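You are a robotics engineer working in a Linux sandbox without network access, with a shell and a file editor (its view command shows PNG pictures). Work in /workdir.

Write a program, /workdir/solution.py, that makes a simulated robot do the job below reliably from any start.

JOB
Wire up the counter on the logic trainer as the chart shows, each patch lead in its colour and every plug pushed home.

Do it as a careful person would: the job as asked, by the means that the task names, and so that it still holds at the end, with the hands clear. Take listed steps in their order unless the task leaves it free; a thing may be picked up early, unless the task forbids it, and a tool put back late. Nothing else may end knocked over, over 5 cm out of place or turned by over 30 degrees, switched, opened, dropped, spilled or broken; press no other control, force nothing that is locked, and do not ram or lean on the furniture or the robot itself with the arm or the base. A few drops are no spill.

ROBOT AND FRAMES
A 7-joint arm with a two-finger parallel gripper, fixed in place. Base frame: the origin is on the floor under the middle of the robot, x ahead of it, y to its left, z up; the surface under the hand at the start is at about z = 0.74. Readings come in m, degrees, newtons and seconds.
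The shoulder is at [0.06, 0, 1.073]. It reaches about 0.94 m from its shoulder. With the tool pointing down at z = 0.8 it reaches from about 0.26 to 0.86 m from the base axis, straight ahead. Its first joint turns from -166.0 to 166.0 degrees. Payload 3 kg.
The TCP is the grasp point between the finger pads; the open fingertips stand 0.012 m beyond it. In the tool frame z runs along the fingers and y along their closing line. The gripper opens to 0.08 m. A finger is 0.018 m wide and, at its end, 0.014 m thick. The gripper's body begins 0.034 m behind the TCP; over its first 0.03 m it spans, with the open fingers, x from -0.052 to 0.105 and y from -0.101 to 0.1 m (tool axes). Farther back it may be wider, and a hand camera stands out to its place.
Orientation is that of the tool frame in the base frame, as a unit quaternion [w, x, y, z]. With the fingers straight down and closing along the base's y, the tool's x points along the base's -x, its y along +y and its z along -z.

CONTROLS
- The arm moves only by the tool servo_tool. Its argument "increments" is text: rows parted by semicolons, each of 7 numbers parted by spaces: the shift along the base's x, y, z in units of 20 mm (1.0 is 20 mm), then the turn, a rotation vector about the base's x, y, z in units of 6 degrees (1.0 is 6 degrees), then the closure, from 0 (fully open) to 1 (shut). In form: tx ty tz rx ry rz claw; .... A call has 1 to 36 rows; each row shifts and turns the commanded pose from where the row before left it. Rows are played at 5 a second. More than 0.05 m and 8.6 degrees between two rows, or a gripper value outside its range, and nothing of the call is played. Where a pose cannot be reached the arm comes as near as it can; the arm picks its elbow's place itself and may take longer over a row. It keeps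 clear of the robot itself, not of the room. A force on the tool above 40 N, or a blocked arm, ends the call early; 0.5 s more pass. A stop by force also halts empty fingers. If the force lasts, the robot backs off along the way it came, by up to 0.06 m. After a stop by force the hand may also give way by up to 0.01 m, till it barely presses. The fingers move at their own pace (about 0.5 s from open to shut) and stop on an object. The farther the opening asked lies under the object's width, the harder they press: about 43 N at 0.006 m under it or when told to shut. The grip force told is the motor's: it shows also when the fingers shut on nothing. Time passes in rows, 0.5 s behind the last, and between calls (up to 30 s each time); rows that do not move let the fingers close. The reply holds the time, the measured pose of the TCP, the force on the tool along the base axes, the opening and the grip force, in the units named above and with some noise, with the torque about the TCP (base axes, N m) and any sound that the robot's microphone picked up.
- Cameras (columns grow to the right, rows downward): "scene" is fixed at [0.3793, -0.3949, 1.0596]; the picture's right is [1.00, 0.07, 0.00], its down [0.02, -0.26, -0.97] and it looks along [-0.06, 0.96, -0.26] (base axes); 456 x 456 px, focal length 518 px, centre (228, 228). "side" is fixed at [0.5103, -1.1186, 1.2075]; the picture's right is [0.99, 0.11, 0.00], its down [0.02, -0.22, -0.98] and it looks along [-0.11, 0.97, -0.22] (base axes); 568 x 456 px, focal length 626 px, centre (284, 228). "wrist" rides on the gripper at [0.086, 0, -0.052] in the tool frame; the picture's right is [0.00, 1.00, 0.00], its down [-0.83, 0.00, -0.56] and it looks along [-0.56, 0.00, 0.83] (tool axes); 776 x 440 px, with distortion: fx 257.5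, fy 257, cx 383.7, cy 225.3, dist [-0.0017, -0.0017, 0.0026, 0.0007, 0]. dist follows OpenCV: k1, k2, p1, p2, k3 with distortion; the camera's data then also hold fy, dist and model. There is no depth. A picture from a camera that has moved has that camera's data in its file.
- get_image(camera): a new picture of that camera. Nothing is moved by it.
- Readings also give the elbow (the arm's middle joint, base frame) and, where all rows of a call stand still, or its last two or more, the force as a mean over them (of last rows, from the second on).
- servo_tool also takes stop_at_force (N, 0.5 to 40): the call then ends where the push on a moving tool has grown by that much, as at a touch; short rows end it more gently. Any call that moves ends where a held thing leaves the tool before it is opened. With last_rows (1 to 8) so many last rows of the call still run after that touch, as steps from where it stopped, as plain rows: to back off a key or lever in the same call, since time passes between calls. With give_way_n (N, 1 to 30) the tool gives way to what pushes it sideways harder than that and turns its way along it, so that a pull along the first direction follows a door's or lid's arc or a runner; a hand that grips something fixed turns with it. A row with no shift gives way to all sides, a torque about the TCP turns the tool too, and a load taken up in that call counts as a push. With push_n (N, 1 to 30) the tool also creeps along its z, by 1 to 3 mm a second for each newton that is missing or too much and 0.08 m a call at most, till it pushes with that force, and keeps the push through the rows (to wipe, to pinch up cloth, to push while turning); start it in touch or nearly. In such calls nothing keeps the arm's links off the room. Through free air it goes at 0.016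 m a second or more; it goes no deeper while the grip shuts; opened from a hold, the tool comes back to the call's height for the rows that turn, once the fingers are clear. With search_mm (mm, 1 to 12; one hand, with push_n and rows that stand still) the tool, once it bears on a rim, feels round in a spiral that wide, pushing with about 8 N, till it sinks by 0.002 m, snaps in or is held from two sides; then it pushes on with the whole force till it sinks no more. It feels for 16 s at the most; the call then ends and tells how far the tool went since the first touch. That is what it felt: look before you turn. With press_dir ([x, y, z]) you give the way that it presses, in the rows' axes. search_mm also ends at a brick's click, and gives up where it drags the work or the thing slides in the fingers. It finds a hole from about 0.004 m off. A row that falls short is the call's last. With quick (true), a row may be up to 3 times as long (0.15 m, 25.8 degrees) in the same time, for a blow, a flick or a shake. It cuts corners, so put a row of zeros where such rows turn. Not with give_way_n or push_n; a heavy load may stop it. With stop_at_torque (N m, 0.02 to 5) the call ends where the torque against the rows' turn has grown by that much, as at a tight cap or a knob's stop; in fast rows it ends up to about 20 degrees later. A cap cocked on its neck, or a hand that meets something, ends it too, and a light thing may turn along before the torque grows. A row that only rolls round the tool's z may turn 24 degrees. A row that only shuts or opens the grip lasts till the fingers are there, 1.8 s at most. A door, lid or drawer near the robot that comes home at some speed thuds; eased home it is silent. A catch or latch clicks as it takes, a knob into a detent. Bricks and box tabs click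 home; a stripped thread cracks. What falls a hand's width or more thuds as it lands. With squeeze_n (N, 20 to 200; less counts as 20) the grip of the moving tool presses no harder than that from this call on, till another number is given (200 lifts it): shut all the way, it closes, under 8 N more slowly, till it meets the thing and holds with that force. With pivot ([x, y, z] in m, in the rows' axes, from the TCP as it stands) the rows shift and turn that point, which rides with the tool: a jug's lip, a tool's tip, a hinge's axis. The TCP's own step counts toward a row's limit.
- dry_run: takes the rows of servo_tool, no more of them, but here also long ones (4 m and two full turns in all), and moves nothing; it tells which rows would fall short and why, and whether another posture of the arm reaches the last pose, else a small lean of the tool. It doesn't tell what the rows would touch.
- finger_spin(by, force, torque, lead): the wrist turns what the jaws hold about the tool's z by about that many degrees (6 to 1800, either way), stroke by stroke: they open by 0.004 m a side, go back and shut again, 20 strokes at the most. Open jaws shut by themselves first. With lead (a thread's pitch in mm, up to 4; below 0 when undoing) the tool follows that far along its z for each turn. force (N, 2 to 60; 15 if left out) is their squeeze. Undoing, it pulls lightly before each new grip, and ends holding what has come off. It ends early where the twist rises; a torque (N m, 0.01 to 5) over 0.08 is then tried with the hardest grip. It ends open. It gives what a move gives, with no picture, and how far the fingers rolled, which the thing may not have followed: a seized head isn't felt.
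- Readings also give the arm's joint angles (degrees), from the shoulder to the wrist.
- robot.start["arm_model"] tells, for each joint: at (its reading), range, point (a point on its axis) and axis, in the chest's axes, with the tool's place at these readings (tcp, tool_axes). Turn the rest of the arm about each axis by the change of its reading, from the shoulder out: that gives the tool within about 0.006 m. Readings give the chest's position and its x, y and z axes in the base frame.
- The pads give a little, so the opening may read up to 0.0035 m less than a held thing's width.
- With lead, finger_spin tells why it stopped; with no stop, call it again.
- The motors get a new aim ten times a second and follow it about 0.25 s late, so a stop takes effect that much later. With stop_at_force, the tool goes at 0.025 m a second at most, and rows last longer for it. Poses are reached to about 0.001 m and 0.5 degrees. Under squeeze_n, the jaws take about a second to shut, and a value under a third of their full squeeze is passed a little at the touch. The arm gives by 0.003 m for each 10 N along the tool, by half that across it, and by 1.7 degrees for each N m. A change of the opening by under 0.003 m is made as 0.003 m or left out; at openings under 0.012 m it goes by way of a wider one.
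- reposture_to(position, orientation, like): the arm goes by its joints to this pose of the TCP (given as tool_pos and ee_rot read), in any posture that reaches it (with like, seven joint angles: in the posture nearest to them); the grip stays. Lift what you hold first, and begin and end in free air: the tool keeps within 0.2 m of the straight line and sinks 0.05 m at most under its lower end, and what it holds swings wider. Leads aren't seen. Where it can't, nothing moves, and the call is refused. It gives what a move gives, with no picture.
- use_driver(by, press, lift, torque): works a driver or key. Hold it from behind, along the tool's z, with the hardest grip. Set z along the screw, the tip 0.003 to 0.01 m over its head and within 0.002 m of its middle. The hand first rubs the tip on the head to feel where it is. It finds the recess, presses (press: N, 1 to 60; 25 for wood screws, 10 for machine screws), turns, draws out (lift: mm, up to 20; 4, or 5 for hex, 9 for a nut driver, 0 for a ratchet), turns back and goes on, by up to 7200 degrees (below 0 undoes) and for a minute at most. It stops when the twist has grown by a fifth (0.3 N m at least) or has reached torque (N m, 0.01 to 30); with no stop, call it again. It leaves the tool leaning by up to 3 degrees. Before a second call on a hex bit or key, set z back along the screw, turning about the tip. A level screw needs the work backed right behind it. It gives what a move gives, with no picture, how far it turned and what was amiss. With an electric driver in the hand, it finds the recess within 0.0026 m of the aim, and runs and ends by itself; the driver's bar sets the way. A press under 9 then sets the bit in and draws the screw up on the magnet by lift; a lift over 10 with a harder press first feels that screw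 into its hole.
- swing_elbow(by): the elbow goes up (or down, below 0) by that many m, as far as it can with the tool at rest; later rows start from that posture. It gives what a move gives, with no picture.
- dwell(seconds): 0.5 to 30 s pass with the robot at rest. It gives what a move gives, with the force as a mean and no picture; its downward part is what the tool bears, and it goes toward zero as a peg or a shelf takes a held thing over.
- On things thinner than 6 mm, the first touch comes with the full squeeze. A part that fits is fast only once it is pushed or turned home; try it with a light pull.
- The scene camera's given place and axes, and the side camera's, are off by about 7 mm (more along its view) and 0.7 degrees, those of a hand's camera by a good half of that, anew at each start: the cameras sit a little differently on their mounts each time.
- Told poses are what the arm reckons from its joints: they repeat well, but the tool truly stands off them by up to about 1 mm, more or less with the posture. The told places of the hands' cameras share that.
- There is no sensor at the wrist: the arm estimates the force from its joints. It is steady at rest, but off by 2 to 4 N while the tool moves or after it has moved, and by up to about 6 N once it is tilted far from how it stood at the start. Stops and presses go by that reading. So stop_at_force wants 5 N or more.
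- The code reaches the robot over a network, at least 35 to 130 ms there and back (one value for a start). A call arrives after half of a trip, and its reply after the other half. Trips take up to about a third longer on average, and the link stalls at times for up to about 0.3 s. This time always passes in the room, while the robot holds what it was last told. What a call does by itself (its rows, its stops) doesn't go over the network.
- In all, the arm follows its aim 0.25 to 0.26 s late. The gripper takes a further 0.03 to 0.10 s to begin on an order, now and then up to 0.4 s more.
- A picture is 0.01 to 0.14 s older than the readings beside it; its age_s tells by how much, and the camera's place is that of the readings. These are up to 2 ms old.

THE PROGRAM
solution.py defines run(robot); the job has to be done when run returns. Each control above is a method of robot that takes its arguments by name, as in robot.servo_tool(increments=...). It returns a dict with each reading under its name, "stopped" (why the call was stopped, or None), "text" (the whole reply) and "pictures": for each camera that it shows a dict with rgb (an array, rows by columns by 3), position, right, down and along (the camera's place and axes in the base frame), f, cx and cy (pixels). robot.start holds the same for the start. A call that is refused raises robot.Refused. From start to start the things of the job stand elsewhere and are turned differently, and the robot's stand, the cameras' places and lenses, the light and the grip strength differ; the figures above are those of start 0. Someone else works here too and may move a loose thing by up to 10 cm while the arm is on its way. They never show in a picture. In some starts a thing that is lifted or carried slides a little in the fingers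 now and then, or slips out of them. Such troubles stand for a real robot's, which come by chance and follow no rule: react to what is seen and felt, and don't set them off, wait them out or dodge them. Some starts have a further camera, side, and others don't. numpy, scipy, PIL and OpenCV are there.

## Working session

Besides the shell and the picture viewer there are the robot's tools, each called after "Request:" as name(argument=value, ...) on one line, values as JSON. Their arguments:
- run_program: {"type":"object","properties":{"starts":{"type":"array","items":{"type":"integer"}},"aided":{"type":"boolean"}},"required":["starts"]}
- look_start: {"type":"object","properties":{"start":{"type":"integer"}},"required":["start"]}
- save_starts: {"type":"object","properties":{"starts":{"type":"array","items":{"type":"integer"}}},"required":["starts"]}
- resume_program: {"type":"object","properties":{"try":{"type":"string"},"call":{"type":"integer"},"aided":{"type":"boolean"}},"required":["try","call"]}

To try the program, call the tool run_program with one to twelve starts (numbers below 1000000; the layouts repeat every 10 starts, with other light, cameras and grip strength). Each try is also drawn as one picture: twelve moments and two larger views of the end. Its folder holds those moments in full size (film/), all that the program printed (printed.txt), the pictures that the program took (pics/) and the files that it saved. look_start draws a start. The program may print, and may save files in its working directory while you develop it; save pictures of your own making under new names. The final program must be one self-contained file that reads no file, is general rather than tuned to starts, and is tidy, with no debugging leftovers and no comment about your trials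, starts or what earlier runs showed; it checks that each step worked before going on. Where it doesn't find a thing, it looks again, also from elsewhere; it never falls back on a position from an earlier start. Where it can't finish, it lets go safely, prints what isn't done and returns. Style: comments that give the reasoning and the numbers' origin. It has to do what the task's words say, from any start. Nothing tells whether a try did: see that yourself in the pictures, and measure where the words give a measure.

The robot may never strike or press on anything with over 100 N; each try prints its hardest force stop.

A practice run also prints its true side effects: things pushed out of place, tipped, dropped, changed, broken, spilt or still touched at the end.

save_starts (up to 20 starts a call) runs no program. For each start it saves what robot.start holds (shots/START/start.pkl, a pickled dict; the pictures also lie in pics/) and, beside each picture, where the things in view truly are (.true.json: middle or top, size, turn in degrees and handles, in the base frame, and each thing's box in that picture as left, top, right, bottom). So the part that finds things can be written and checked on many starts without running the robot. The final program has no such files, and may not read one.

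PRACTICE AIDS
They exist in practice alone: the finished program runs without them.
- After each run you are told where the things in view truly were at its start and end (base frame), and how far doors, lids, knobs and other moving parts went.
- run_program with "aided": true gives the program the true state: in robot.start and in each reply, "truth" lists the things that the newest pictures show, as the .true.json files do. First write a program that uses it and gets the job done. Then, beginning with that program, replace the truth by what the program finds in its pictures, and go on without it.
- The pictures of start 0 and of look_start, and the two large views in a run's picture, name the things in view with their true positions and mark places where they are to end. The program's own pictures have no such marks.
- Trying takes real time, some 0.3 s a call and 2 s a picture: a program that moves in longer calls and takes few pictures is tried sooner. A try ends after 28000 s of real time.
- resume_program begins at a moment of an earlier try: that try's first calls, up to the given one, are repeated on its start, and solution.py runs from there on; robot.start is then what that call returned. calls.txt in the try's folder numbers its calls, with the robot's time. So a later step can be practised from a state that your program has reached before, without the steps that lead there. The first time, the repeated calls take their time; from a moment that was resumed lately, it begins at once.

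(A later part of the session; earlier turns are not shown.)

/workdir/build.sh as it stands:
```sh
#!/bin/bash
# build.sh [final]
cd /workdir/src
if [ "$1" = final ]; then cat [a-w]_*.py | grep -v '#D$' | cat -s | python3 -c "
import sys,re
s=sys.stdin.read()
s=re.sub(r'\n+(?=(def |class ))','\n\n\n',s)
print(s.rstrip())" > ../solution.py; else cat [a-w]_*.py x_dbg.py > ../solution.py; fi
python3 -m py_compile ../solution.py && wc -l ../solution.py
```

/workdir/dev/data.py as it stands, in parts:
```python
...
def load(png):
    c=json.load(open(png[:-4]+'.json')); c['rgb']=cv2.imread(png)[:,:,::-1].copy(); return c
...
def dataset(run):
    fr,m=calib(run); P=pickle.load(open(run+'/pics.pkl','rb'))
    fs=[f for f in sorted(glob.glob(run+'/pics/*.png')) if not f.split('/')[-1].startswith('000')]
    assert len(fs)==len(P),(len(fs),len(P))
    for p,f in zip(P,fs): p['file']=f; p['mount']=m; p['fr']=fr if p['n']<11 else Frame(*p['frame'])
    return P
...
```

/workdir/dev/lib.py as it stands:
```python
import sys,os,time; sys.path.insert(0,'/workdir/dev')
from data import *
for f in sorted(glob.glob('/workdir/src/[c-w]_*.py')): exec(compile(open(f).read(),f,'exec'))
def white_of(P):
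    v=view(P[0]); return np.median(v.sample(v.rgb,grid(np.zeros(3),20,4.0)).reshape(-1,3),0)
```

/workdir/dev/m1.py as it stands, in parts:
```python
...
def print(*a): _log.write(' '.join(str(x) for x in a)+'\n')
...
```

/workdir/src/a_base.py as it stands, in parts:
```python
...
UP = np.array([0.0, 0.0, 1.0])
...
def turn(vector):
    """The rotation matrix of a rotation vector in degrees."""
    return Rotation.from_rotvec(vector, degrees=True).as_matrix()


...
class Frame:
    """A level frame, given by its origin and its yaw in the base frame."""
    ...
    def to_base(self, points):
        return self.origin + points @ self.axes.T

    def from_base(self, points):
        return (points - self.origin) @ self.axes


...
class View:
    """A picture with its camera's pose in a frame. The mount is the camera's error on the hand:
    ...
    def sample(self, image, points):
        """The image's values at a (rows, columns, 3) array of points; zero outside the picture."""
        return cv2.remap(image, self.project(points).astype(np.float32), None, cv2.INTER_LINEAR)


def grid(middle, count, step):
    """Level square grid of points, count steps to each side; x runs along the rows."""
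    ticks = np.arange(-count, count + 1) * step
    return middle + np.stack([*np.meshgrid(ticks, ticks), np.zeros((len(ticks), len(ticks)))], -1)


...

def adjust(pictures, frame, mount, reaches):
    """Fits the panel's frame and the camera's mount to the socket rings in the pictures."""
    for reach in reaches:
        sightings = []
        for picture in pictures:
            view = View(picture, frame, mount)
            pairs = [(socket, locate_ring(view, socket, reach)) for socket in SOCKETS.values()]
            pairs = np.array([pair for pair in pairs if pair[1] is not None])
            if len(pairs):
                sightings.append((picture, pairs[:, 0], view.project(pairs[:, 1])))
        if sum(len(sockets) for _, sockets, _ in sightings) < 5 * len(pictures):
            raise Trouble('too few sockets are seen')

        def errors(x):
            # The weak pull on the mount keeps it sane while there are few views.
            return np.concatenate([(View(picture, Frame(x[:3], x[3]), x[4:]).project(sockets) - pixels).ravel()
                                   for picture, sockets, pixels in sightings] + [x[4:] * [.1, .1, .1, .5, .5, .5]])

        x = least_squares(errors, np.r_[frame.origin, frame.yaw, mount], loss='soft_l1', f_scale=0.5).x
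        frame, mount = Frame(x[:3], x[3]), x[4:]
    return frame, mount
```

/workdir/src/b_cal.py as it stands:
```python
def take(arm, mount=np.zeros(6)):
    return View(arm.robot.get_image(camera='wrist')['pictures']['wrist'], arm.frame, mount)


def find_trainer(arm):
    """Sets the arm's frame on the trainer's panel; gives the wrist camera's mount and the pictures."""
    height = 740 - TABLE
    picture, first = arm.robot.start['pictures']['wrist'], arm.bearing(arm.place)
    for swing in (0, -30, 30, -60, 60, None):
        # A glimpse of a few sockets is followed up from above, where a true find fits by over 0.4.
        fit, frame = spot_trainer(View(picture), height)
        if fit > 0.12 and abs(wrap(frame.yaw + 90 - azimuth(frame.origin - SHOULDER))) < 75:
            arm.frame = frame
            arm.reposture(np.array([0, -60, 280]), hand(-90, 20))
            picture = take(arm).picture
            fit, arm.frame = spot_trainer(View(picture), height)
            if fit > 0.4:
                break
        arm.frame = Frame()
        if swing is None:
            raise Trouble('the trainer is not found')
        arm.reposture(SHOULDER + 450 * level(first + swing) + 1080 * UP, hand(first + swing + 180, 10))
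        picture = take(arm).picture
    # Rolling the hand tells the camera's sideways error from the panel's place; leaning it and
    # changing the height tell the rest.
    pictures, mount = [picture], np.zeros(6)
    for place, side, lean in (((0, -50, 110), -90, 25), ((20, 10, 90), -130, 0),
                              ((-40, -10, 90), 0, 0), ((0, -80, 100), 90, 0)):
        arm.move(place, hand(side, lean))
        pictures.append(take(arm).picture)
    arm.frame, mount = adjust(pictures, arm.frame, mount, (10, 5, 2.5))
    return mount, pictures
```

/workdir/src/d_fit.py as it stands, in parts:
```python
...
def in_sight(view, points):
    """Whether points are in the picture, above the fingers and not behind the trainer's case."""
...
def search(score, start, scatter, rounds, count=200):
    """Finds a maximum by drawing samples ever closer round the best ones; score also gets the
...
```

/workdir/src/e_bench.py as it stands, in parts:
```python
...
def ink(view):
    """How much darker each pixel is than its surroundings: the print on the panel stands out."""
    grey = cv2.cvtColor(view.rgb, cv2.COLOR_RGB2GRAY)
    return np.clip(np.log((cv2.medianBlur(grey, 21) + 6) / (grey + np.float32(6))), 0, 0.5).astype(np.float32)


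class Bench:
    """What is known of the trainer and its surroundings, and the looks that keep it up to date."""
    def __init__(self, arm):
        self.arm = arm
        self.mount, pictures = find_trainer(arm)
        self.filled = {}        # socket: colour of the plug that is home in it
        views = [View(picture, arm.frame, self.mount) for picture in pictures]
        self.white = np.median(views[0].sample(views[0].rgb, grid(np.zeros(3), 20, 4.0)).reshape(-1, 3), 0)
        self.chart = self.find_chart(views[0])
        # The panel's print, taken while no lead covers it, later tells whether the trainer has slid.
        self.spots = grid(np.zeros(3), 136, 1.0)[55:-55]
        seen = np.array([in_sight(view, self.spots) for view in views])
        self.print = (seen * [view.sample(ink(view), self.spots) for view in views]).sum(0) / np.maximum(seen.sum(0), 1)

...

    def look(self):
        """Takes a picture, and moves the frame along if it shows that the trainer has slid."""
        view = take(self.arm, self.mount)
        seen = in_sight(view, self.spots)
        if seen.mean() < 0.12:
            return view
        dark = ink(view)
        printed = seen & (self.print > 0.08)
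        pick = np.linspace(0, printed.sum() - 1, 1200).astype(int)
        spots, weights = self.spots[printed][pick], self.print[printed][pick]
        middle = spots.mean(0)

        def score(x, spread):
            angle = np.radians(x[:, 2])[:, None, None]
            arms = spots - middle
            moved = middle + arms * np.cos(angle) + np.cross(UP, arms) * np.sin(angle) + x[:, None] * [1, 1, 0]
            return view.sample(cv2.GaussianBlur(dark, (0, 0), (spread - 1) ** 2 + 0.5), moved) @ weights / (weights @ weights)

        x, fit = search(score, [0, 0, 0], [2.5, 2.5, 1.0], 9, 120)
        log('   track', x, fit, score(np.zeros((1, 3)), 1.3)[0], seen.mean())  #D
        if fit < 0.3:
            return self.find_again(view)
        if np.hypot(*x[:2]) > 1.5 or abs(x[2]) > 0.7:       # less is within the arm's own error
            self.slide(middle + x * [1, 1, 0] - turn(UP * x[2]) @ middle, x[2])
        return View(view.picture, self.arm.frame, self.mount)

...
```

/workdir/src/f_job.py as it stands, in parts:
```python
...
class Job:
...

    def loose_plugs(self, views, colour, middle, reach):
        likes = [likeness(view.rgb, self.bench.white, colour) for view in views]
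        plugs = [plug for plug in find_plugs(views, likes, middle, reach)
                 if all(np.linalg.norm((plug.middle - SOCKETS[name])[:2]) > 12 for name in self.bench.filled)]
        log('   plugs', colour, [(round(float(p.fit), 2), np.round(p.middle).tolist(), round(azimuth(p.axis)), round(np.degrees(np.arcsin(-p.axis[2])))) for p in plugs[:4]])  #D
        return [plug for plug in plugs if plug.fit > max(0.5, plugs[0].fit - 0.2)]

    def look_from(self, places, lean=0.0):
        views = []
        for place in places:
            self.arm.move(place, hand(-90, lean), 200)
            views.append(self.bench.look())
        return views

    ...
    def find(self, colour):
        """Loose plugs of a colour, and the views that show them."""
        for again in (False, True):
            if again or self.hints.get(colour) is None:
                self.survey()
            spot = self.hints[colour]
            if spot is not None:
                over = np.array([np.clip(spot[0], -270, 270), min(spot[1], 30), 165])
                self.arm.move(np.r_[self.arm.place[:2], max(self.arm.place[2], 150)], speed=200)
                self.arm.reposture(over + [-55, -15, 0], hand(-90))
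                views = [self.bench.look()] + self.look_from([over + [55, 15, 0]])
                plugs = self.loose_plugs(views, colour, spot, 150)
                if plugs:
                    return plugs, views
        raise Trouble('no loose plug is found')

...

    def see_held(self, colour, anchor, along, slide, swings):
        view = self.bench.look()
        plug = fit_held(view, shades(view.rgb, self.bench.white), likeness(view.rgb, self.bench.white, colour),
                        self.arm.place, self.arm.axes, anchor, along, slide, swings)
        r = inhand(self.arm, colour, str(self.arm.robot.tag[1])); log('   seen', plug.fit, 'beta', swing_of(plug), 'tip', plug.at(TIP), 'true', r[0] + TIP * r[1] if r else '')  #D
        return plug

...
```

```bash
cd /workdir; python3 - <<'E'
s=open('src/e_bench.py').read()
s=s.replace("(cv2.medianBlur(grey, 21) + 6) / (grey + np.float32(6))","(cv2.medianBlur(grey, 21) + 6.0) / (grey + 6.0)")
a=s.index("    def look(self)")
s=s[:a]+'''    def match(self, picture, frame):
        """Fits the print to a picture, starting from a frame: (fit, the better frame, how far off it was)."""
        view = View(picture, frame, self.mount)
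        seen = in_sight(view, self.spots)
        if seen.mean() < 0.12:
            return None, frame, 0.0
        dark = ink(view)
        printed = seen & (self.print > 0.08)
        some = np.linspace(0, printed.sum() - 1, 1200).astype(int)
        spots, weights = self.spots[printed][some], self.print[printed][some]
        middle = spots.mean(0)

        def score(x, spread):
            angle, arms = np.radians(x[:, 2])[:, None, None], spots - middle
            moved = middle + arms * np.cos(angle) + np.cross(UP, arms) * np.sin(angle) + x[:, None] * [1, 1, 0]
            return view.sample(cv2.GaussianBlur(dark, (0, 0), (spread - 1) ** 2 + 0.5), moved) @ weights / (weights @ weights)

        x, fit = search(score, [0, 0, 0], [2.5, 2.5, 1.0], 9, 120)
        yaw = x[2] if abs(x[2]) > 0.6 else 0.0      # less is within the error of one view
        origin = middle + x * [1, 1, 0] - turn(UP * yaw) @ middle
        return fit, Frame(frame.to_base(origin), frame.yaw + yaw), np.hypot(*x[:2]) + 3 * abs(yaw)

    def search_widely(self, picture):
        """A rough frame for a trainer that has moved by up to 130 mm and 45 degrees."""
        frame = self.arm.frame
        view = View(picture, frame, self.mount)
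        points = grid(np.zeros(3), 145, 2.0)
        plan = view.sample(cv2.GaussianBlur(ink(view), (0, 0), 1.5), points)
        plan = (plan - cv2.blur(plan, (9, 9))) * in_sight(view, points)
        pattern = np.pad(cv2.blur(np.float32(self.print), (3, 3))[::2, ::2], ((40, 39), (12, 12)))
        best = (0.0, frame)
        for yaw in np.arange(-45, 45.1, 1.5):
            turned = cv2.warpAffine(pattern, cv2.getRotationMatrix2D((80, 80.5), -yaw, 1), (161, 161))
            _, score, _, (column, row) = cv2.minMaxLoc(cv2.matchTemplate(np.float32(plan), turned, cv2.TM_CCORR))
            if score > best[0]:
                best = (score, Frame(frame.to_base(2.0 * np.array([column - 65, row - 65, 0])), frame.yaw + yaw))
        return best[1]

    def look(self, tolerance=3.0):
        """Takes a picture, and moves the frame along if the trainer is off by more than tolerance mm."""
        picture = take(self.arm).picture
        fit, frame, off = self.match(picture, self.arm.frame)
        if fit is not None and fit < 0.5:       # a true match fits by 0.55 to 1.1, a false one by under 0.35
            (fit, frame, _), off = self.match(picture, self.search_widely(picture)), np.inf
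        if fit is not None and fit > 0.5 and off > tolerance:
            log('## trainer slid' if off > 3 else '   track', self.arm.frame.from_base(frame.origin), frame.yaw - self.arm.frame.yaw, fit)  #D
            self.arm.frame = frame
        elif fit is not None and fit <= 0.5: log('## lost', fit)  #D
        return picture

    def view(self, picture):
        return View(picture, self.arm.frame, self.mount)
'''
open('src/e_bench.py','w').write(s)
s=open('src/f_job.py').read()
s=s.replace('''    def loose_plugs(self, views, colour, middle, reach):
''','''    def loose_plugs(self, pictures, colour, middle, reach):
        views = [self.bench.view(picture) for picture in pictures]
''')
s=s.replace('''        view = self.bench.look()
        plug = fit_held''','''        view = self.bench.view(self.bench.look(tolerance=0))
        plug = fit_held''')
a=s.index("    def look_from"); b=s.index("    def see_held")
s=s[:a]+s[a:b].replace("views = ","pictures = ").replace("views.append","pictures.append").replace("(views,","(pictures,").replace("return views","return pictures").replace("return plugs, views","return plugs").replace("plugs, pictures = self.find","plugs = self.find").replace("Loose plugs of a colour, and the views that show them.","The loose plugs of a colour.")+s[b:]
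open('src/f_job.py','w').write(s)
E
cat > dev/t13.py <<'E'
from lib import *
import lib
def log(*a): print(*[np.round(x,2) if not isinstance(x,str) else x for x in a])
for r in ['15']:
    P=dataset('../runs/010_start'+r)
    class A: pass
    arm=A(); arm.frame=P[0]['fr']
    lib.log=log; lib.find_trainer=lambda arm:(P[0]['mount'],[load(p['file']) for p in P[:5]])
    b=Bench(arm); print('chart',b.chart)
    for p in P[-22::2]:
        if p['cam']!='wrist': continue
        lib.take=lambda arm:View(load(p['file']))
        t=time.time(); print(p['file'][-13:-10],p['tag'],end=' '); b.look(); print('   %.1fs'%(time.time()-t))
    for p in P[5::9]:
        if p['cam']!='wrist': continue
        arm.frame=Frame(P[0]['fr'].to_base(np.array([60,-40,0])),P[0]['fr'].yaw+20)
        lib.take=lambda arm:View(load(p['file']))
        t=time.time(); print(p['file'][-13:-10],p['tag'],end=' '); b.look(); print('   %.1fs'%(time.time()-t),P[0]['fr'].from_base(arm.frame.origin).round(1))
E
./build.sh; cd dev; python3 t13.py | tr '\n' ' ' | sed 's/\([]s]\) \([0-9]\{3\} (\)/\1\n\2/g' | cut -c1-170
```

```text
910 ../solution.py
chart (np.float64(0.011116600790513834), np.float64(131.46640316205534)) 274 ('black', 'hover')    0.1s
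282 ('black', 'regrip')    0.1s
289 ('black', 'up')    0.1s
292 ('white', 'survey')    0.1s
296 ('white', 'side') ## trainer slid [ 93.29 -42.08   0.  ] 36.8 0.89    0.4s
303 ('white', 'picked')    0.0s
311 ('white', 'upright')    0.1s
318 ('white', 'hover')    0.0s
325 ('white', 'regrip')    0.0s
333 ('white', 'up')    0.0s
336 ('white', 'survey')    0.1s
015 ('green', 'survey') ## trainer slid [-42.7   58.78   0.  ] -19.5 0.8    0.4s [-0.2  0.6  0. ]
049 ('green', 'in') ## trainer slid [-43.24  58.4    0.  ] -19.96 0.77    0.4s [-0.6  0.1  0. ]
077 ('green', 'wall') ## trainer slid [-42.38  58.55   0.  ] -20.11 0.8    0.4s [0.1 0.5 0. ]
107 ('blue', 'survey') ## trainer slid [-42.83  58.29   0.  ] -19.5 0.85    0.4s [-0.2  0.1  0. ]
138 ('yellow', 'hover') ## trainer slid [-43.53  57.8    0.  ] -19.5 0.83    0.4s [-0.7 -0.6  0. ]
165 ('yellow', 'picked') ## trainer slid [-43.47  58.67   0.  ] -19.5 0.81    0.4s [-0.9  0.3  0. ]
196 ('red', 'survey') ## trainer slid [-42.79  58.85   0.  ] -19.5 0.86    0.4s [-0.3  0.7  0. ]
223 ('black', 'picked')    0.0s [ 60. -40.   0.]
252 ('black', 'survey') ## trainer slid [-42.75  58.75   0.  ] -19.5 0.86    0.4s [-0.3  0.6  0. ]
282 ('black', 'regrip') ## trainer slid [-42.97  58.99   0.  ] -19.5 0.89    0.4s [-0.6  0.7  0. ]
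307 ('white', 'wall') ## trainer slid [ 30.49 -13.36   0.  ] 16.5 0.64    0.4s [ 93.2 -42.1   0. ]
336 ('white', 'survey') ## trainer slid [ 30.97 -12.52   0.  ] 16.5 0.89    0.4s [ 93.4 -41.2   0. ] 
```

Request:
run_program(starts=[20,21,22,23,25,27], aided=true)

```text
start 20: the program crashed; ended at 172 s after 86 calls; force stops 0; side effects: lt blue b is still touched; lt blue lead is still touched; picture: runs/011_start20/film.png
truly, at the start (base frame, m): white patch lead middle [0.444, 0.257, 0.742]; white patch plug middle [0.381, 0.189, 0.746], turned -32.0 degrees; white patch plug middle [0.411, 0.17, 0.746], turned -32.0 degrees; black patch lead middle [0.271, 0.685, 0.742]; black patch plug middle [0.204, 0.625, 0.746], turned -28.0 degrees; black patch plug middle [0.236, 0.608, 0.746], turned -28.0 degrees; red patch lead middle [0.179, 0.688, 0.742]; red patch plug middle [0.089, 0.666, 0.746], turned -65.0 degrees; red patch plug middle [0.104, 0.633, 0.746], turned -65.0 degrees; yellow patch lead middle [0.562, 0.406, 0.742]; yellow patch plug middle [0.486, 0.353, 0.746], turned -45.0 degrees; yellow patch plug middle [0.512, 0.328, 0.746], turned -45.0 degrees; green patch lead middle [0.083, 0.481, 0.742]; green patch plug middle [0.16, 0.429, 0.746], turned 67.0 degrees; green patch plug middle [0.174, 0.462, 0.746], turned 67.0 degrees; blue patch lead middle [0.331, 0.258, 0.742]
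truly, at the end (base frame, m): white patch lead middle [0.444, 0.257, 0.742]; white patch plug middle [0.381, 0.189, 0.746], turned -32.0 degrees; white patch plug middle [0.411, 0.17, 0.746], turned -32.0 degrees; black patch lead middle [0.271, 0.685, 0.742]; black patch plug middle [0.204, 0.625, 0.746], turned -28.0 degrees; black patch plug middle [0.236, 0.608, 0.746], turned -28.0 degrees; red patch lead middle [0.179, 0.688, 0.742]; red patch plug middle [0.089, 0.666, 0.746], turned -65.0 degrees; red patch plug middle [0.104, 0.633, 0.746], turned -65.0 degrees; yellow patch lead middle [0.562, 0.406, 0.742]; yellow patch plug middle [0.486, 0.353, 0.746], turned -45.0 degrees; yellow patch plug middle [0.512, 0.328, 0.746], turned -45.0 degrees; green patch lead middle [0.083, 0.481, 0.742]; green patch plug middle [0.16, 0.429, 0.746], turned 67.0 degrees; green patch plug middle [0.174, 0.462, 0.746], turned 67.0 degrees; blue patch lead middle [0.363, 0.426, 0.859]
Traceback (most recent call last):
  File "solution.py", line 873, in run
    if not (job.plug_in(colour, first, True) and job.plug_in(colour, second, False)):
                                                 ~~~~~~~~~~~^^^^^^^^^^^^^^^^^^^^^^^
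  File "solution.py", line 856, in plug_in
    self.insert(colour, socket, tip, first)
    ~~~~~~~~~~~^^^^^^^^^^^^^^^^^^^^^^^^^^^^
  File "solution.py", line 822, in insert
    arm.play([(np.zeros(3), np.zeros(3))] * 7, push_n=push, give_way_n=2, press_dir=[0, 0, -1])
    ~~~~~~~~^^^^^^^^^^^^^^^^^^^^^^^^^^^^^^^^^^^^^^^^^^^^^^^^^^^^^^^^^^^^^^^^^^^^^^^^^^^^^^^^^^^
  File "solution.py", line 119, in play
    self.reading = self.robot.servo_tool(increments=';'.join(rows[first:first + 36]), **options)
                   ~~~~~~~~~~~~~~~~~~~~~^^^^^^^^^^^^^^^^^^^^^^^^^^^^^^^^^^^^^^^^^^^^^^^^^^^^^^^^
  File "solution.py", line 886, in call
    s.n+=1; o=f(**kw); s.truth=o.get('truth',s.truth)
              ~^^^^^^
Refused: 34 is not a number from 1 to 30

start 21: the program crashed; ended at 246 s after 140 calls; force stops 1, the hardest at 40 N; side effects: lt green a is still touched; picture: runs/011_start21/film.png
truly, at the start (base frame, m): white patch lead middle [0.509, 0.35, 0.742]; white patch plug middle [0.418, 0.332, 0.746], turned -68.0 degrees; white patch plug middle [0.431, 0.298, 0.746], turned -68.0 degrees; black patch lead middle [0.266, 0.75, 0.742]; black patch plug middle [0.174, 0.748, 0.746], turned -77.0 degrees; black patch plug middle [0.181, 0.713, 0.746], turned -78.0 degrees; red patch lead middle [0.163, 0.77, 0.742]; red patch plug middle [0.071, 0.759, 0.746], turned -74.0 degrees; red patch plug middle [0.081, 0.724, 0.746], turned -74.0 degrees; yellow patch lead middle [0.557, 0.477, 0.742]; yellow patch plug middle [0.47, 0.445, 0.746], turned -59.0 degrees; yellow patch plug middle [0.488, 0.415, 0.746], turned -59.0 degrees; green patch lead middle [0.09, 0.648, 0.742]; green patch plug middle [0.133, 0.566, 0.746], turned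 39.0 degrees; green patch plug middle [0.161, 0.589, 0.746], turned 39.0 degrees; blue patch lead middle [0.321, 0.392, 0.742]
truly, at the end (base frame, m): white patch lead middle [0.509, 0.35, 0.742]; white patch plug middle [0.418, 0.332, 0.746], turned -68.0 degrees; white patch plug middle [0.431, 0.298, 0.746], turned -68.0 degrees; black patch lead middle [0.266, 0.751, 0.742]; black patch plug middle [0.173, 0.748, 0.746], turned -77.0 degrees; black patch plug middle [0.181, 0.713, 0.746], turned -77.0 degrees; red patch lead middle [0.163, 0.77, 0.742]; red patch plug middle [0.071, 0.759, 0.746], turned -74.0 degrees; red patch plug middle [0.081, 0.724, 0.746], turned -74.0 degrees; yellow patch lead middle [0.557, 0.477, 0.742]; yellow patch plug middle [0.47, 0.445, 0.746], turned -59.0 degrees; yellow patch plug middle [0.488, 0.415, 0.746], turned -59.0 degrees; green patch lead middle [0.371, 0.587, 0.828]; green patch plug middle [0.324, 0.609, 0.792], turned -115.0 degrees; green patch plug middle [0.338, 0.528, 0.786], turned 89.0 degrees; blue patch lead middle [0.301, 0.483, 0.748]
blue plug for 8: the pin missed the socket
blue plug for 8: the plug is not as it seemed
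blue plug for 8: the plug is not as it seemed
Not done: the blue lead from 8 to Q8.
Traceback (most recent call last):
  File "solution.py", line 873, in run
    if not (job.plug_in(colour, first, True) and job.plug_in(colour, second, False)):
                                                 ~~~~~~~~~~~^^^^^^^^^^^^^^^^^^^^^^^
  File "solution.py", line 856, in plug_in
    self.insert(colour, socket, tip, first)
    ~~~~~~~~~~~^^^^^^^^^^^^^^^^^^^^^^^^^^^^
  File "solution.py", line 822, in insert
    arm.play([(np.zeros(3), np.zeros(3))] * 7, push_n=push, give_way_n=2, press_dir=[0, 0, -1])
    ~~~~~~~~^^^^^^^^^^^^^^^^^^^^^^^^^^^^^^^^^^^^^^^^^^^^^^^^^^^^^^^^^^^^^^^^^^^^^^^^^^^^^^^^^^^
  File "solution.py", line 119, in play
    self.reading = self.robot.servo_tool(increments=';'.join(rows[first:first + 36]), **options)
                   ~~~~~~~~~~~~~~~~~~~~~^^^^^^^^^^^^^^^^^^^^^^^^^^^^^^^^^^^^^^^^^^^^^^^^^^^^^^^^
  File "solution.py", line 886, in call
    s.n+=1; o=f(**kw); s.truth=o.get('truth',s.truth)
              ~^^^^^^
Refused: 34 is not a number from 1 to 30

start 22: the program crashed; ended at 161 s after 86 calls; force stops 0; side effects: lt blue a is still touched; picture: runs/011_start22/film.png
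truly, at the start (base frame, m): white patch lead middle [0.595, 0.304, 0.742]; white patch plug middle [0.528, 0.239, 0.746], turned -35.0 degrees; white patch plug middle [0.558, 0.219, 0.746], turned -35.0 degrees; black patch lead middle [0.258, 0.619, 0.743]; black patch plug middle [0.166, 0.605, 0.746], turned -70.0 degrees; black patch plug middle [0.178, 0.571, 0.746], turned -70.0 degrees; red patch lead middle [0.163, 0.761, 0.742]; red patch plug middle [0.091, 0.702, 0.746], turned -39.0 degrees; red patch plug middle [0.119, 0.679, 0.746], turned -39.0 degrees; yellow patch lead middle [0.623, 0.454, 0.742]; yellow patch plug middle [0.571, 0.413, 0.746], turned -48.0 degrees; yellow patch plug middle [0.596, 0.387, 0.746], turned -48.0 degrees; green patch lead middle [0.157, 0.456, 0.742]; green patch plug middle [0.223, 0.39, 0.746], turned 56.0 degrees; green patch plug middle [0.243, 0.42, 0.746], turned 56.0 degrees; blue patch lead middle [0.414, 0.306, 0.742]
truly, at the end (base frame, m): white patch lead middle [0.595, 0.304, 0.742]; white patch plug middle [0.528, 0.239, 0.746], turned -35.0 degrees; white patch plug middle [0.558, 0.219, 0.746], turned -35.0 degrees; black patch lead middle [0.257, 0.62, 0.743]; black patch plug middle [0.166, 0.605, 0.746], turned -70.0 degrees; black patch plug middle [0.178, 0.571, 0.746], turned -69.0 degrees; red patch lead middle [0.163, 0.761, 0.742]; red patch plug middle [0.091, 0.702, 0.746], turned -39.0 degrees; red patch plug middle [0.119, 0.679, 0.746], turned -39.0 degrees; yellow patch lead middle [0.623, 0.454, 0.742]; yellow patch plug middle [0.571, 0.413, 0.746], turned -48.0 degrees; yellow patch plug middle [0.596, 0.387, 0.746], turned -48.0 degrees; green patch lead middle [0.155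, 0.456, 0.742]; green patch plug middle [0.223, 0.39, 0.746], turned 56.0 degrees; green patch plug middle [0.24, 0.424, 0.746], turned 57.0 degrees; blue patch lead middle [0.355, 0.489, 0.811]
Traceback (most recent call last):
  File "solution.py", line 873, in run
    if not (job.plug_in(colour, first, True) and job.plug_in(colour, second, False)):
                                                 ~~~~~~~~~~~^^^^^^^^^^^^^^^^^^^^^^^
  File "solution.py", line 856, in plug_in
    self.insert(colour, socket, tip, first)
    ~~~~~~~~~~~^^^^^^^^^^^^^^^^^^^^^^^^^^^^
  File "solution.py", line 822, in insert
    arm.play([(np.zeros(3), np.zeros(3))] * 7, push_n=push, give_way_n=2, press_dir=[0, 0, -1])
    ~~~~~~~~^^^^^^^^^^^^^^^^^^^^^^^^^^^^^^^^^^^^^^^^^^^^^^^^^^^^^^^^^^^^^^^^^^^^^^^^^^^^^^^^^^^
  File "solution.py", line 119, in play
    self.reading = self.robot.servo_tool(increments=';'.join(rows[first:first + 36]), **options)
                   ~~~~~~~~~~~~~~~~~~~~~^^^^^^^^^^^^^^^^^^^^^^^^^^^^^^^^^^^^^^^^^^^^^^^^^^^^^^^^
  File "solution.py", line 886, in call
    s.n+=1; o=f(**kw); s.truth=o.get('truth',s.truth)
              ~^^^^^^
Refused: 34 is not a number from 1 to 30

start 23: the program crashed; ended at 717 s after 443 calls; force stops 0; side effects: lt white a is still touched; picture: runs/011_start23/film.png
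truly, at the start (base frame, m): white patch lead middle [0.648, 0.438, 0.742]; white patch plug middle [0.555, 0.436, 0.746], turned -78.0 degrees; white patch plug middle [0.563, 0.4, 0.746], turned -78.0 degrees; black patch lead middle [0.226, 0.78, 0.742]; black patch plug middle [0.153, 0.754, 0.746], turned -54.0 degrees; black patch plug middle [0.174, 0.725, 0.746], turned -54.0 degrees; red patch lead middle [0.136, 0.749, 0.742]; red patch plug middle [0.099, 0.699, 0.746], turned -69.0 degrees; red patch plug middle [0.112, 0.666, 0.746], turned -69.0 degrees; yellow patch lead middle [0.509, 0.419, 0.742]; yellow patch plug middle [0.437, 0.374, 0.746], turned -63.0 degrees; yellow patch plug middle [0.453, 0.342, 0.746], turned -63.0 degrees; green patch lead middle [0.02, 0.586, 0.742]; green patch plug middle [0.105, 0.549, 0.746], turned 78.0 degrees; green patch plug middle [0.113, 0.584, 0.746], turned 78.0 degrees; blue patch lead middle [0.257, 0.386, 0.742]
truly, at the end (base frame, m): white patch lead middle [0.307, 0.7, 0.817]; white patch plug middle [0.297, 0.652, 0.791], turned 174.0 degrees; white patch plug middle [0.258, 0.687, 0.785], turned -8.0 degrees; black patch lead middle [0.225, 0.777, 0.742]; black patch plug middle [0.153, 0.746, 0.746], turned -52.0 degrees; black patch plug middle [0.174, 0.725, 0.746], turned -54.0 degrees; red patch lead middle [0.301, 0.416, 0.805]; red patch plug middle [0.354, 0.455, 0.785], turned 123.0 degrees; red patch plug middle [0.306, 0.448, 0.746], turned 65.0 degrees; yellow patch lead middle [0.276, 0.526, 0.802]; yellow patch plug middle [0.228, 0.456, 0.75], turned -32.0 degrees; yellow patch plug middle [0.334, 0.475, 0.785], turned 99.0 degrees; green patch lead middle [0.229, 0.522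, 0.772]; green patch plug middle [0.313, 0.495, 0.786], turned 82.0 degrees; green patch plug middle [0.136, 0.624, 0.746], turned -141.0 degrees; blue patch lead middle [0.21, 0.482, 0.774]
blue plug for Q8: the plug did not turn upright
blue plug for Q8: the pin missed the socket
blue plug for Q8: the plug lies too near to something
Not done: the blue lead from 8 to Q8.
green plug for Q4: the plug is not as it seemed
green plug for Q4: the plug lies too near to something
green plug for Q4: the plug lies too near to something
Not done: the green lead from 4 to Q4.
yellow plug for Q2: the pin missed the socket
yellow plug for Q2: the plug is not as it seemed
yellow plug for Q2: no loose plug is found
Not done: the yellow lead from 2 to Q2.
red plug for 1: the pin missed the socket
red plug for Q1: the plug is not as it seemed
red plug for Q1: the plug is not as it seemed
red plug for Q1: the plug is not as it seemed
Not done: the red lead from 1 to Q1.
Traceback (most recent call last):
  File "solution.py", line 873, in run
    if not (job.plug_in(colour, first, True) and job.plug_in(colour, second, False)):
                                                 ~~~~~~~~~~~^^^^^^^^^^^^^^^^^^^^^^^
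  File "solution.py", line 856, in plug_in
    self.insert(colour, socket, tip, first)
    ~~~~~~~~~~~^^^^^^^^^^^^^^^^^^^^^^^^^^^^
  File "solution.py", line 822, in insert
    arm.play([(np.zeros(3), np.zeros(3))] * 7, push_n=push, give_way_n=2, press_dir=[0, 0, -1])
    ~~~~~~~~^^^^^^^^^^^^^^^^^^^^^^^^^^^^^^^^^^^^^^^^^^^^^^^^^^^^^^^^^^^^^^^^^^^^^^^^^^^^^^^^^^^
  File "solution.py", line 119, in play
    self.reading = self.robot.servo_tool(increments=';'.join(rows[first:first + 36]), **options)
                   ~~~~~~~~~~~~~~~~~~~~~^^^^^^^^^^^^^^^^^^^^^^^^^^^^^^^^^^^^^^^^^^^^^^^^^^^^^^^^
  File "solution.py", line 886, in call
    s.n+=1; o=f(**kw); s.truth=o.get('truth',s.truth)
              ~^^^^^^
Refused: 34 is not a number from 1 to 30

start 25: the program crashed; ended at 113 s after 53 calls; force stops 0; side effects: lt blue a is still touched; lt blue lead is still touched; picture: runs/011_start25/film.png
truly, at the start (base frame, m): white patch lead middle [0.397, 0.318, 0.742]; white patch plug middle [0.304, 0.319, 0.746], turned -80.0 degrees; white patch plug middle [0.31, 0.284, 0.746], turned -80.0 degrees; black patch lead middle [0.175, 0.787, 0.749]; black patch plug middle [0.097, 0.771, 0.746], turned -34.0 degrees; black patch plug middle [0.127, 0.75, 0.746], turned -34.0 degrees; red patch lead middle [0.098, 0.724, 0.743]; red patch plug middle [0.019, 0.675, 0.746], turned -46.0 degrees; red patch plug middle [0.044, 0.648, 0.746], turned -46.0 degrees; yellow patch lead middle [0.493, 0.492, 0.742]; yellow patch plug middle [0.4, 0.498, 0.746], turned -83.0 degrees; yellow patch plug middle [0.404, 0.463, 0.746], turned -83.0 degrees; green patch lead middle [0.061, 0.611, 0.742]; green patch plug middle [0.071, 0.519, 0.746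], turned 17.0 degrees; green patch plug middle [0.105, 0.53, 0.746], turned 17.0 degrees; blue patch lead middle [0.28, 0.319, 0.742]
truly, at the end (base frame, m): white patch lead middle [0.398, 0.317, 0.742]; white patch plug middle [0.312, 0.297, 0.746], turned -62.0 degrees; white patch plug middle [0.312, 0.282, 0.746], turned -78.0 degrees; black patch lead middle [0.175, 0.787, 0.749]; black patch plug middle [0.097, 0.771, 0.746], turned -34.0 degrees; black patch plug middle [0.127, 0.75, 0.746], turned -34.0 degrees; red patch lead middle [0.098, 0.724, 0.743]; red patch plug middle [0.019, 0.675, 0.746], turned -46.0 degrees; red patch plug middle [0.044, 0.648, 0.746], turned -46.0 degrees; yellow patch lead middle [0.493, 0.492, 0.742]; yellow patch plug middle [0.4, 0.498, 0.746], turned -83.0 degrees; yellow patch plug middle [0.404, 0.463, 0.746], turned -83.0 degrees; green patch lead middle [0.061, 0.612, 0.742]; green patch plug middle [0.071, 0.519, 0.746], turned 17.0 degrees; green patch plug middle [0.103, 0.529, 0.746], turned 15.0 degrees; blue patch lead middle [0.202, 0.592, 0.809]
Traceback (most recent call last):
  File "solution.py", line 873, in run
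    if not (job.plug_in(colour, first, True) and job.plug_in(colour, second, False)):
            ~~~~~~~~~~~^^^^^^^^^^^^^^^^^^^^^
  File "solution.py", line 856, in plug_in
    self.insert(colour, socket, tip, first)
    ~~~~~~~~~~~^^^^^^^^^^^^^^^^^^^^^^^^^^^^
  File "solution.py", line 822, in insert
    arm.play([(np.zeros(3), np.zeros(3))] * 7, push_n=push, give_way_n=2, press_dir=[0, 0, -1])
    ~~~~~~~~^^^^^^^^^^^^^^^^^^^^^^^^^^^^^^^^^^^^^^^^^^^^^^^^^^^^^^^^^^^^^^^^^^^^^^^^^^^^^^^^^^^
  File "solution.py", line 119, in play
    self.reading = self.robot.servo_tool(increments=';'.join(rows[first:first + 36]), **options)
                   ~~~~~~~~~~~~~~~~~~~~~^^^^^^^^^^^^^^^^^^^^^^^^^^^^^^^^^^^^^^^^^^^^^^^^^^^^^^^^
  File "solution.py", line 886, in call
    s.n+=1; o=f(**kw); s.truth=o.get('truth',s.truth)
              ~^^^^^^
Refused: 34 is not a number from 1 to 30

start 27: the program crashed; ended at 909 s after 545 calls; force stops 2, the hardest at 40 N; side effects: lt red a is still touched; lt red lead is still touched; picture: runs/011_start27/film.png
truly, at the start (base frame, m): white patch lead middle [0.537, 0.262, 0.742]; white patch plug middle [0.445, 0.253, 0.746], turned -73.0 degrees; white patch plug middle [0.455, 0.219, 0.746], turned -73.0 degrees; black patch lead middle [0.124, 0.663, 0.742]; black patch plug middle [0.085, 0.578, 0.746], turned -14.0 degrees; black patch plug middle [0.12, 0.57, 0.746], turned -14.0 degrees; red patch lead middle [0.207, 0.811, 0.742]; red patch plug middle [0.117, 0.786, 0.746], turned -64.0 degrees; red patch plug middle [0.133, 0.754, 0.746], turned -64.0 degrees; yellow patch lead middle [0.461, 0.337, 0.742]; yellow patch plug middle [0.377, 0.298, 0.746], turned -54.0 degrees; yellow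 patch plug middle [0.398, 0.269, 0.746], turned -54.0 degrees; green patch lead middle [0.08, 0.495, 0.742]; green patch plug middle [0.161, 0.449, 0.746], turned 71.0 degrees; green patch plug middle [0.172, 0.483, 0.746], turned 71.0 degrees; blue patch lead middle [0.344, 0.306, 0.742]
truly, at the end (base frame, m): white patch lead middle [0.537, 0.262, 0.742]; white patch plug middle [0.445, 0.253, 0.746], turned -73.0 degrees; white patch plug middle [0.455, 0.219, 0.746], turned -73.0 degrees; black patch lead middle [0.126, 0.661, 0.743]; black patch plug middle [0.085, 0.578, 0.746], turned -14.0 degrees; black patch plug middle [0.13, 0.567, 0.746], turned -10.0 degrees; red patch lead middle [0.356, 0.504, 0.801]; red patch plug middle [0.351, 0.557, 0.787], turned 35.0 degrees; red patch plug middle [0.381, 0.394, 0.785], turned -169.0 degrees; yellow patch lead middle [0.282, 0.445, 0.779]; yellow patch plug middle [0.238, 0.459, 0.758], turned -135.0 degrees; yellow patch plug middle [0.36, 0.413, 0.785], turned 102.0 degrees; green patch lead middle [0.284, 0.426, 0.775]; green patch plug middle [0.338, 0.432, 0.785], turned 103.0 degrees; green patch plug middle [0.353, 0.368, 0.747], turned 59.0 degrees; blue patch lead middle [0.275, 0.506, 0.789]
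blue plug for 8: the pin missed the socket
blue plug for Q8: the pin missed the socket
blue plug for Q8: the plug did not turn upright
blue plug for Q8: the pin missed the socket
Not done: the blue lead from 8 to Q8.
green plug for Q4: the pin missed the socket
green plug for Q4: the plug lies too near to something
green plug for Q4: the plug lies too near to something
Not done: the green lead from 4 to Q4.
yellow plug for Q2: the pin missed the socket
yellow plug for Q2: the plug is not as it seemed
yellow plug for Q2: the plug lies too near to something
Not done: the yellow lead from 2 to Q2.
red plug for 1: the pin missed the socket
red plug for 1: the pin missed the socket
red plug for Q1: the plug is not as it seemed
red plug for Q1: the plug did not turn upright
Traceback (most recent call last):
  File "solution.py", line 873, in run
    if not (job.plug_in(colour, first, True) and job.plug_in(colour, second, False)):
                                                 ~~~~~~~~~~~^^^^^^^^^^^^^^^^^^^^^^^
  File "solution.py", line 856, in plug_in
    self.insert(colour, socket, tip, first)
    ~~~~~~~~~~~^^^^^^^^^^^^^^^^^^^^^^^^^^^^
  File "solution.py", line 822, in insert
    arm.play([(np.zeros(3), np.zeros(3))] * 7, push_n=push, give_way_n=2, press_dir=[0, 0, -1])
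    ~~~~~~~~^^^^^^^^^^^^^^^^^^^^^^^^^^^^^^^^^^^^^^^^^^^^^^^^^^^^^^^^^^^^^^^^^^^^^^^^^^^^^^^^^^^
  File "solution.py", line 119, in play
    self.reading = self.robot.servo_tool(increments=';'.join(rows[first:first + 36]), **options)
                   ~~~~~~~~~~~~~~~~~~~~~^^^^^^^^^^^^^^^^^^^^^^^^^^^^^^^^^^^^^^^^^^^^^^^^^^^^^^^^
  File "solution.py", line 886, in call
    s.n+=1; o=f(**kw); s.truth=o.get('truth',s.truth)
              ~^^^^^^
Refused: 34 is not a number from 1 to 30
```

```bash
cd /workdir; cat > dev/lg.py <<'E'
import re,sys
# lg.py run from_pattern [count] : compact log
r=sys.argv[1]; pat=sys.argv[2] if len(sys.argv)>2 else ''; n=int(sys.argv[3]) if len(sys.argv)>3 else 60; moves=len(sys.argv)>4
on=False
for l in open(f'/workdir/runs/{r}/log.txt'):
    if not on and re.search(pat,l): on=True
    if not on: continue
    ismove=re.match(r'\s+\d+ (serv|repo)',l)
    if ismove and not moves: continue
    if l.startswith('   track'): continue
    l=re.sub(r" q \[.*?\] \d+s","",l); l=re.sub(r"'press_dir': \[0, 0, -1\]|'give_way_n': 2, ","",l); l=l.replace(', ',',').replace('.0,',',').replace('.0]',']')
    print(l[:200].rstrip()); n-=1
    if n<=0: break
E
python3 dev/lg.py 011_start23 '===== blue Q8' 110
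```

```text
## ===== blue Q8 0
   plugs blue [(0.9,[-47,-129,-21],-90,19),(0.44,[-49,-89,-2],-81,26),(0.37,[-48,-92,-6],55,74)]
   plugs blue [(0.84,[-48,-130,-20],-91,25),(0.38,[-49,-95,-5],94,-14),(0.31,[-49,-91,-7],74,81)]
## grasp [-47.5,-119.2,-8.4] 0.63 (np.float64(-90.60067151325066),array([ 0.,-0., 0.])) 24 -12
## table not seen
## before not seen
   seen 0.88 beta 38.0 tip [20.9,0.7,34.1] true
## pivoted not seen
## upright not seen
   seen 0.85 beta 40.0 tip [21.8,0,33.3] true
   wall tip x -0.91
## TROUBLE blue Q8 the plug did not turn upright
## ===== blue Q8 1
   plugs blue [(0.94,[76,-144,-26],-37,14),(0.47,[-39,-92,-11],164,9),(0.46,[-47,-88,-14],9,49)]
   plugs blue [(0.99,[76,-144,-23],-37,12),(0.33,[53,-126,-21],-25,19),(0.33,[28,-112,-25],150,16),(0.25,[32,-122,-8],175,-48)]
## grasp [67.3,-137.6,-14] 0.91 (np.float64(-36.73031172009461),array([ 0.,-0., 0.])) 24 -12
## table not seen
## before not seen
   seen 0.9 beta 78.0 tip [34.9,0,14.2] true
## pivoted not seen
## upright not seen
   seen 0.81 beta 4.0 tip [1.2,0,42.2] true
   wall tip x -1.71
## hover not seen
   seen 0.8 beta 10.0 tip [-1.7,-0.7,49.2] true
## in 1.4 not seen
## TROUBLE blue Q8 the pin missed the socket
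## ===== blue Q8 2
   plugs blue [(0.94,[-19,-131,-22],-42,26),(0.37,[-47,-90,2],-99,12),(0.34,[-48,-95,-12],-98,66),(0.28,[-44,-102,8],121,15)]
## TROUBLE blue Q8 the plug lies too near to something
## ===== green 4 0
   plugs green [(0.8,[-131,-160,-27],29,-9),(0.69,[-149,-129,-26],28,-11),(0.52,[-139,-167,-16],-157,44),(0.52,[-157,-137,-16],-163,42)]
   plugs green [(0.77,[-149,-129,-27],32,4),(0.69,[-131,-160,-28],30,4),(0.55,[-145,-130,-19],52,36),(0.37,[-184,-193,-27],-145,-8)]
## grasp [-141.3,-165.6,-20.5] 1.27 (np.float64(30.026857090272365),array([ 0.,-0., 0.])) 24 -12
## table c [26.8,-0.4,82.8] beta 90.23 gam -1.67 | [([-131.7,-159.4,-28.5],31,0),([-149.4,-128.2,-28.5],31,0)]
## before c [11.2,0.1,8.8] beta 89.89 gam 0.18 | [([-75.5,-122.1,61.5],90,0),([-139,-119.4,-28.5],104,0)]
   seen 0.85 beta 90.0 tip [36.6,0.7,7.8] true [35.7,0.2,8.9]
## pivoted c [-1,0.2,21.6] beta 7.87 gam 0.55 | [([-74.7,-88.9,13.5],86,82),([-138.6,-109.5,-25.5],131,18)]
## upright c [-1.5,-0.5,21.1] beta 7.83 gam 0.59 | [([-74.9,-109,68.5],87,82),([-139.5,-112.6,-25.5],148,18)]
   seen 0.84 beta 6.0 tip [3,0,42.9] true [1.8,-0.3,45.4]
   wall tip x 0.83
## hang c [-1,-0.1,21.1] beta 8.2 gam 0.62 | [([5.8,-140.8,269.5],54,82),([-71.8,-184.9,64.5],-169,81)]
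## laid c [-0.8,-0.5,21.6] beta 10.13 gam 1.46 | [([37.8,-89.8,158.5],50,80),([-35.5,-129.8,-10.5],176,71)]
## hover c [-0.9,0.1,21] beta 9.57 gam 1.2 | [([59.6,-55.6,31.5],38,80),([-156,-83.8,-28.5],172,3)]
   seen 0.91 beta 10.0 tip [0.8,0.7,47.4] true [3.1,0.6,45.1]
## in 4.9 c [-1.8,0.3,21.7] beta 7.39 gam 1.12 | [([59.6,-57,18.5],37,83),([-156,-83.8,-28.5],171,2)]
## pushed 22 snap c [-2.2,0.4,20.9] beta 2.19 gam 0.81 | [([60.4,-54.9,11.5],35,88),([-156,-83.8,-28.5],171,1)]
## up c [2.8,-1.5,149.3] beta 1.67 gam 0.2 | [([60.4,-54.9,11.5],35,89),([-156,-83.8,-28.5],171,1)]
## ===== green Q4 0
   plugs green [(0.61,[-146,-93,-17],-163,-40),(0.6,[-154,-88,-24],176,-8),(0.6,[-131,-90,-25],165,8),(0.54,[-84,-102,-25],156,15)]
   plugs green [(0.52,[-155,-79,-14],-169,52),(0.49,[-158,-84,-28],165,1),(0.31,[-142,-67,21],107,-52)]
## TROUBLE green Q4 the plug is not as it seemed
## ===== green Q4 1
   plugs green [(0.56,[-151,-87,-23],173,-7),(0.47,[-141,-91,-17],10,41),(0.44,[-36,-117,-26],-16,16),(0.42,[-81,-101,-26],156,17)]
## TROUBLE green Q4 the plug lies too near to something
## ===== green Q4 2
   plugs green [(0.57,[-152,-88,-18],174,-9),(0.43,[-38,-117,-24],-19,10),(0.43,[-90,-98,-26],157,16),(0.41,[-113,-92,-27],163,12)]
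## TROUBLE green Q4 the plug lies too near to something
## ===== yellow 2 0
   plugs yellow [(0.71,[231,-65,-28],-111,-1),(0.66,[265,-77,-28],-111,0),(0.48,[268,27,-28],103,-5),(0.44,[233,32,-29],105,0)]
   plugs yellow [(0.79,[231,-66,-26],-112,6),(0.65,[264,-77,-29],-112,3),(0.44,[263,-83,-15],-109,48)]
## grasp [268.7,-66.6,-20.5] 1.31 (np.float64(-111.9087417512569),array([ 0.,-0., 0.])) 24 -12
## table c [26.2,2,82.9] beta 90.25 gam -0.29 | [([231.3,-63.7,-28.5],-110,0),([264.7,-76.5,-28.5],-110,0)]
## before c [9.2,-0.3,8.4] beta 89.86 gam 0.39 | [([97.8,-179.2,-26.5],1,10),([-75.4,-125,61.5],90,0)]
   seen 0.84 beta 88.0 tip [35.1,0,7] true [33.7,-0.1,8.5]
## pivoted c [-2.4,0.1,20.1] beta 7.06 gam -1.34 | [([99.3,-161.6,-25.5],16,18),([-75.2,-88.2,14.5],99,83)]
## upright c [-2.5,-0,19.6] beta 6.94 gam -0.77 | [([77.3,-158.3,-25.5],44,18),([-75.5,-108.6,69.5],99,83)]
   seen 0.88 beta 4.0 tip [1.2,0,42.2] true [0.4,-0.4,43.9]
   wall tip x -1.12
## hang c [-2.5,0.5,19.7] beta 7.59 gam -1.47 | [([110.9,-184.6,81.5],16,66),([26.3,-142.7,270.5],63,82)]
## laid c [-2.1,-0.7,19.1] beta 6.8 gam -0.95 | [([72.6,-169.5,-11.5],24,64),([61.7,-94,160.5],63,83)]
## hover c [-2.6,0.2,19.6] beta 6.8 gam -1.11 | [([81.1,-161.8,-25.5],66,18),([88.6,-54.5,31.5],55,83)]
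   seen 0.91 beta 10.0 tip [-1.1,0.7,46.2] true [0.3,-0.3,43.9]
## in 6.0 c [-3,0.7,19.7] beta 5.15 gam -0.49 | [([80.3,-163.9,-25.5],76,18),([88.5,-55.9,18.5],55,85)]
## pushed 22 snap c [-3.9,-0.3,19.3] beta 1.73 gam 0.12 | [([76.7,-165.8,-25.5],90,18),([88.6,-54.5,10.5],55,88)]
## up c [-1.1,0.1,148.7] beta 0.87 gam 0.06 | [([153.3,-129.5,-25.5],-14,18),([90,-54.6,10.5],55,89)]
## ===== yellow Q2 0
   plugs yellow [(0.79,[162,-130,-22],-12,13),(0.51,[152,-129,-18],133,32),(0.37,[112,-124,-20],37,28),(0.36,[88,-142,-10],-168,62)]
   plugs yellow [(0.69,[165,-129,-23],-9,12),(0.32,[115,-127,-16],-172,-6)]
## grasp [154,-127,-13.8] 1.04 (np.float64(-9.045603729490995),array([ 0.,-0., 0.])) 24 -12
## table c [26.4,-2.7,80.6] beta 71.87 gam 3.11 | [([164,-127.9,-25.5],-14,18),([90,-54.6,10.5],55,89)]
## before c [8.8,-0.2,12.3] beta 71.86 gam 7.03 | [([129.3,-123.8,57.5],83,18),([90.5,-54.9,10.5],55,89)]
   seen 0.89 beta 76.0 tip [34.6,0,15.4] true [31.9,2.8,19.9]
## pivoted c [-2.2,-0.3,20.2] beta 7.85 gam 1.64 | [([128,-88.4,13.5],78,82),([89.8,-54.2,10.5],0,90)]
## upright c [-1.5,-0.3,19.5] beta 8.0 gam 1.6 | [([128.3,-108.1,69.5],78,82),([89.6,-54,10.5],0,90)]
   seen 0.85 beta 6.0 tip [2.5,0,42.1] true [1.9,0.3,43.8]
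   wall tip x -0.86
## hover c [-1,0.4,20.4] beta 7.92 gam 1.81 | [([-14.7,13.2,30.5],-129,82),([89.3,-54.3,10.5],0,90)]
   seen 0.78 beta 10.0 tip [-0.9,-0.7,48.1] true [2.4,1.1,44.7]
## in 1.3 c [-1.2,-0.8,19.3] beta 11.11 gam 1.67 | [([-13.2,14.5,24.5],-128,79),([89.3,-54.3,10.5],0,90)]
## TROUBLE yellow Q2 the pin missed the socket
## ===== yellow Q2 1
   plugs yellow [(0.79,[0,-146,-13],-179,55),(0.51,[6,-142,-18],31,21),(0.46,[-2,-150,-5],-149,-15)]
   plugs yellow [(0.5,[7,-142,-23],-169,-13),(0.44,[3,-144,-13],171,56)]
## TROUBLE yellow Q2 the plug is not as it seemed
## ===== yellow Q2 2
   plugs yellow [(0.44,[16,-143,-10],-175,66),(0.32,[79,0,9],-108,-20),(0.29,[17,-139,-23],-152,-31),(0.28,[23,-138,-10],42,20)]
   plugs blue [(0.71,[-24,-107,-25],111,18),(0.59,[93,157,-15],-142,-41),(0.29,[-17,283,-28],-76,-3),(0.17,[-2,-158,9],28,50)]
   plugs green [(0.64,[-142,-91,-26],170,-3),(0.5,[-48,-117,-24],154,6),(0.41,[90,166,10],48,41),(0.41,[-81,-104,-27],163,-1)]
   plugs yellow [(0.57,[16,-142,-10],176,70),(0.48,[-44,147,-17],-128,-45),(0.42,[-43,147,-16],-37,-40),(0.22,[5,-135,-20],-38,-8)]
   plugs red [(0.93,[-205,-70,-29],-116,0),(0.92,[-238,-54,-29],-116,-1),(0.5,[-225,-4,-29],149,0),(0.34,[-44,157,7],66,59)]
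   plugs white [(0.8,[274,66,-25],-130,-9),(0.8,[308,43,-26],-125,-5),(0.47,[365,-127,-14],170,41),(0.47,[368,-12,-20],-96,-5)]
   plugs black [(0.64,[-200,15,-27],-100,-6),(0.64,[-234,22,-28],-95,-6),(0.54,[-178,135,-13],-29,-38),(0.33,[351,-123,-24],-98,-6)]
   plugs yellow [(0.45,[17,-143,-10],-171,65),(0.42,[60,-4,17],92,-18),(0.34,[18,-139,-19],-145,-32),(0.24,[70,11,6],-34,-1)]
## TROUBLE yellow Q2 no loose plug is found
## ===== red 1 0
   plugs red [(0.94,[-237,-53,-29],-116,-1),(0.92,[-205,-69,-29],-115,0),(0.54,[-226,-5,-29],149,1),(0.31,[-195,-30,-29],88,1)]
   plugs red [(0.98,[-238,-53,-28],-116,2),(0.93,[-205,-69,-27],-115,2),(0.45,[-210,-74,-12],-85,60),(0.31,[-196,-35,-25],-61,-15)]
## grasp [-200.5,-58.7,-19.7] 1.54 (np.float64(-114.73457008720312),array([ 0.,-0., 0.])) 24 -12
## table c [26.2,2.7,83] beta 89.96 gam 1.26 | [([-237.7,-52.9,-28.5],-116,0),([-205.8,-68.5,-28.5],-116,0)]
```

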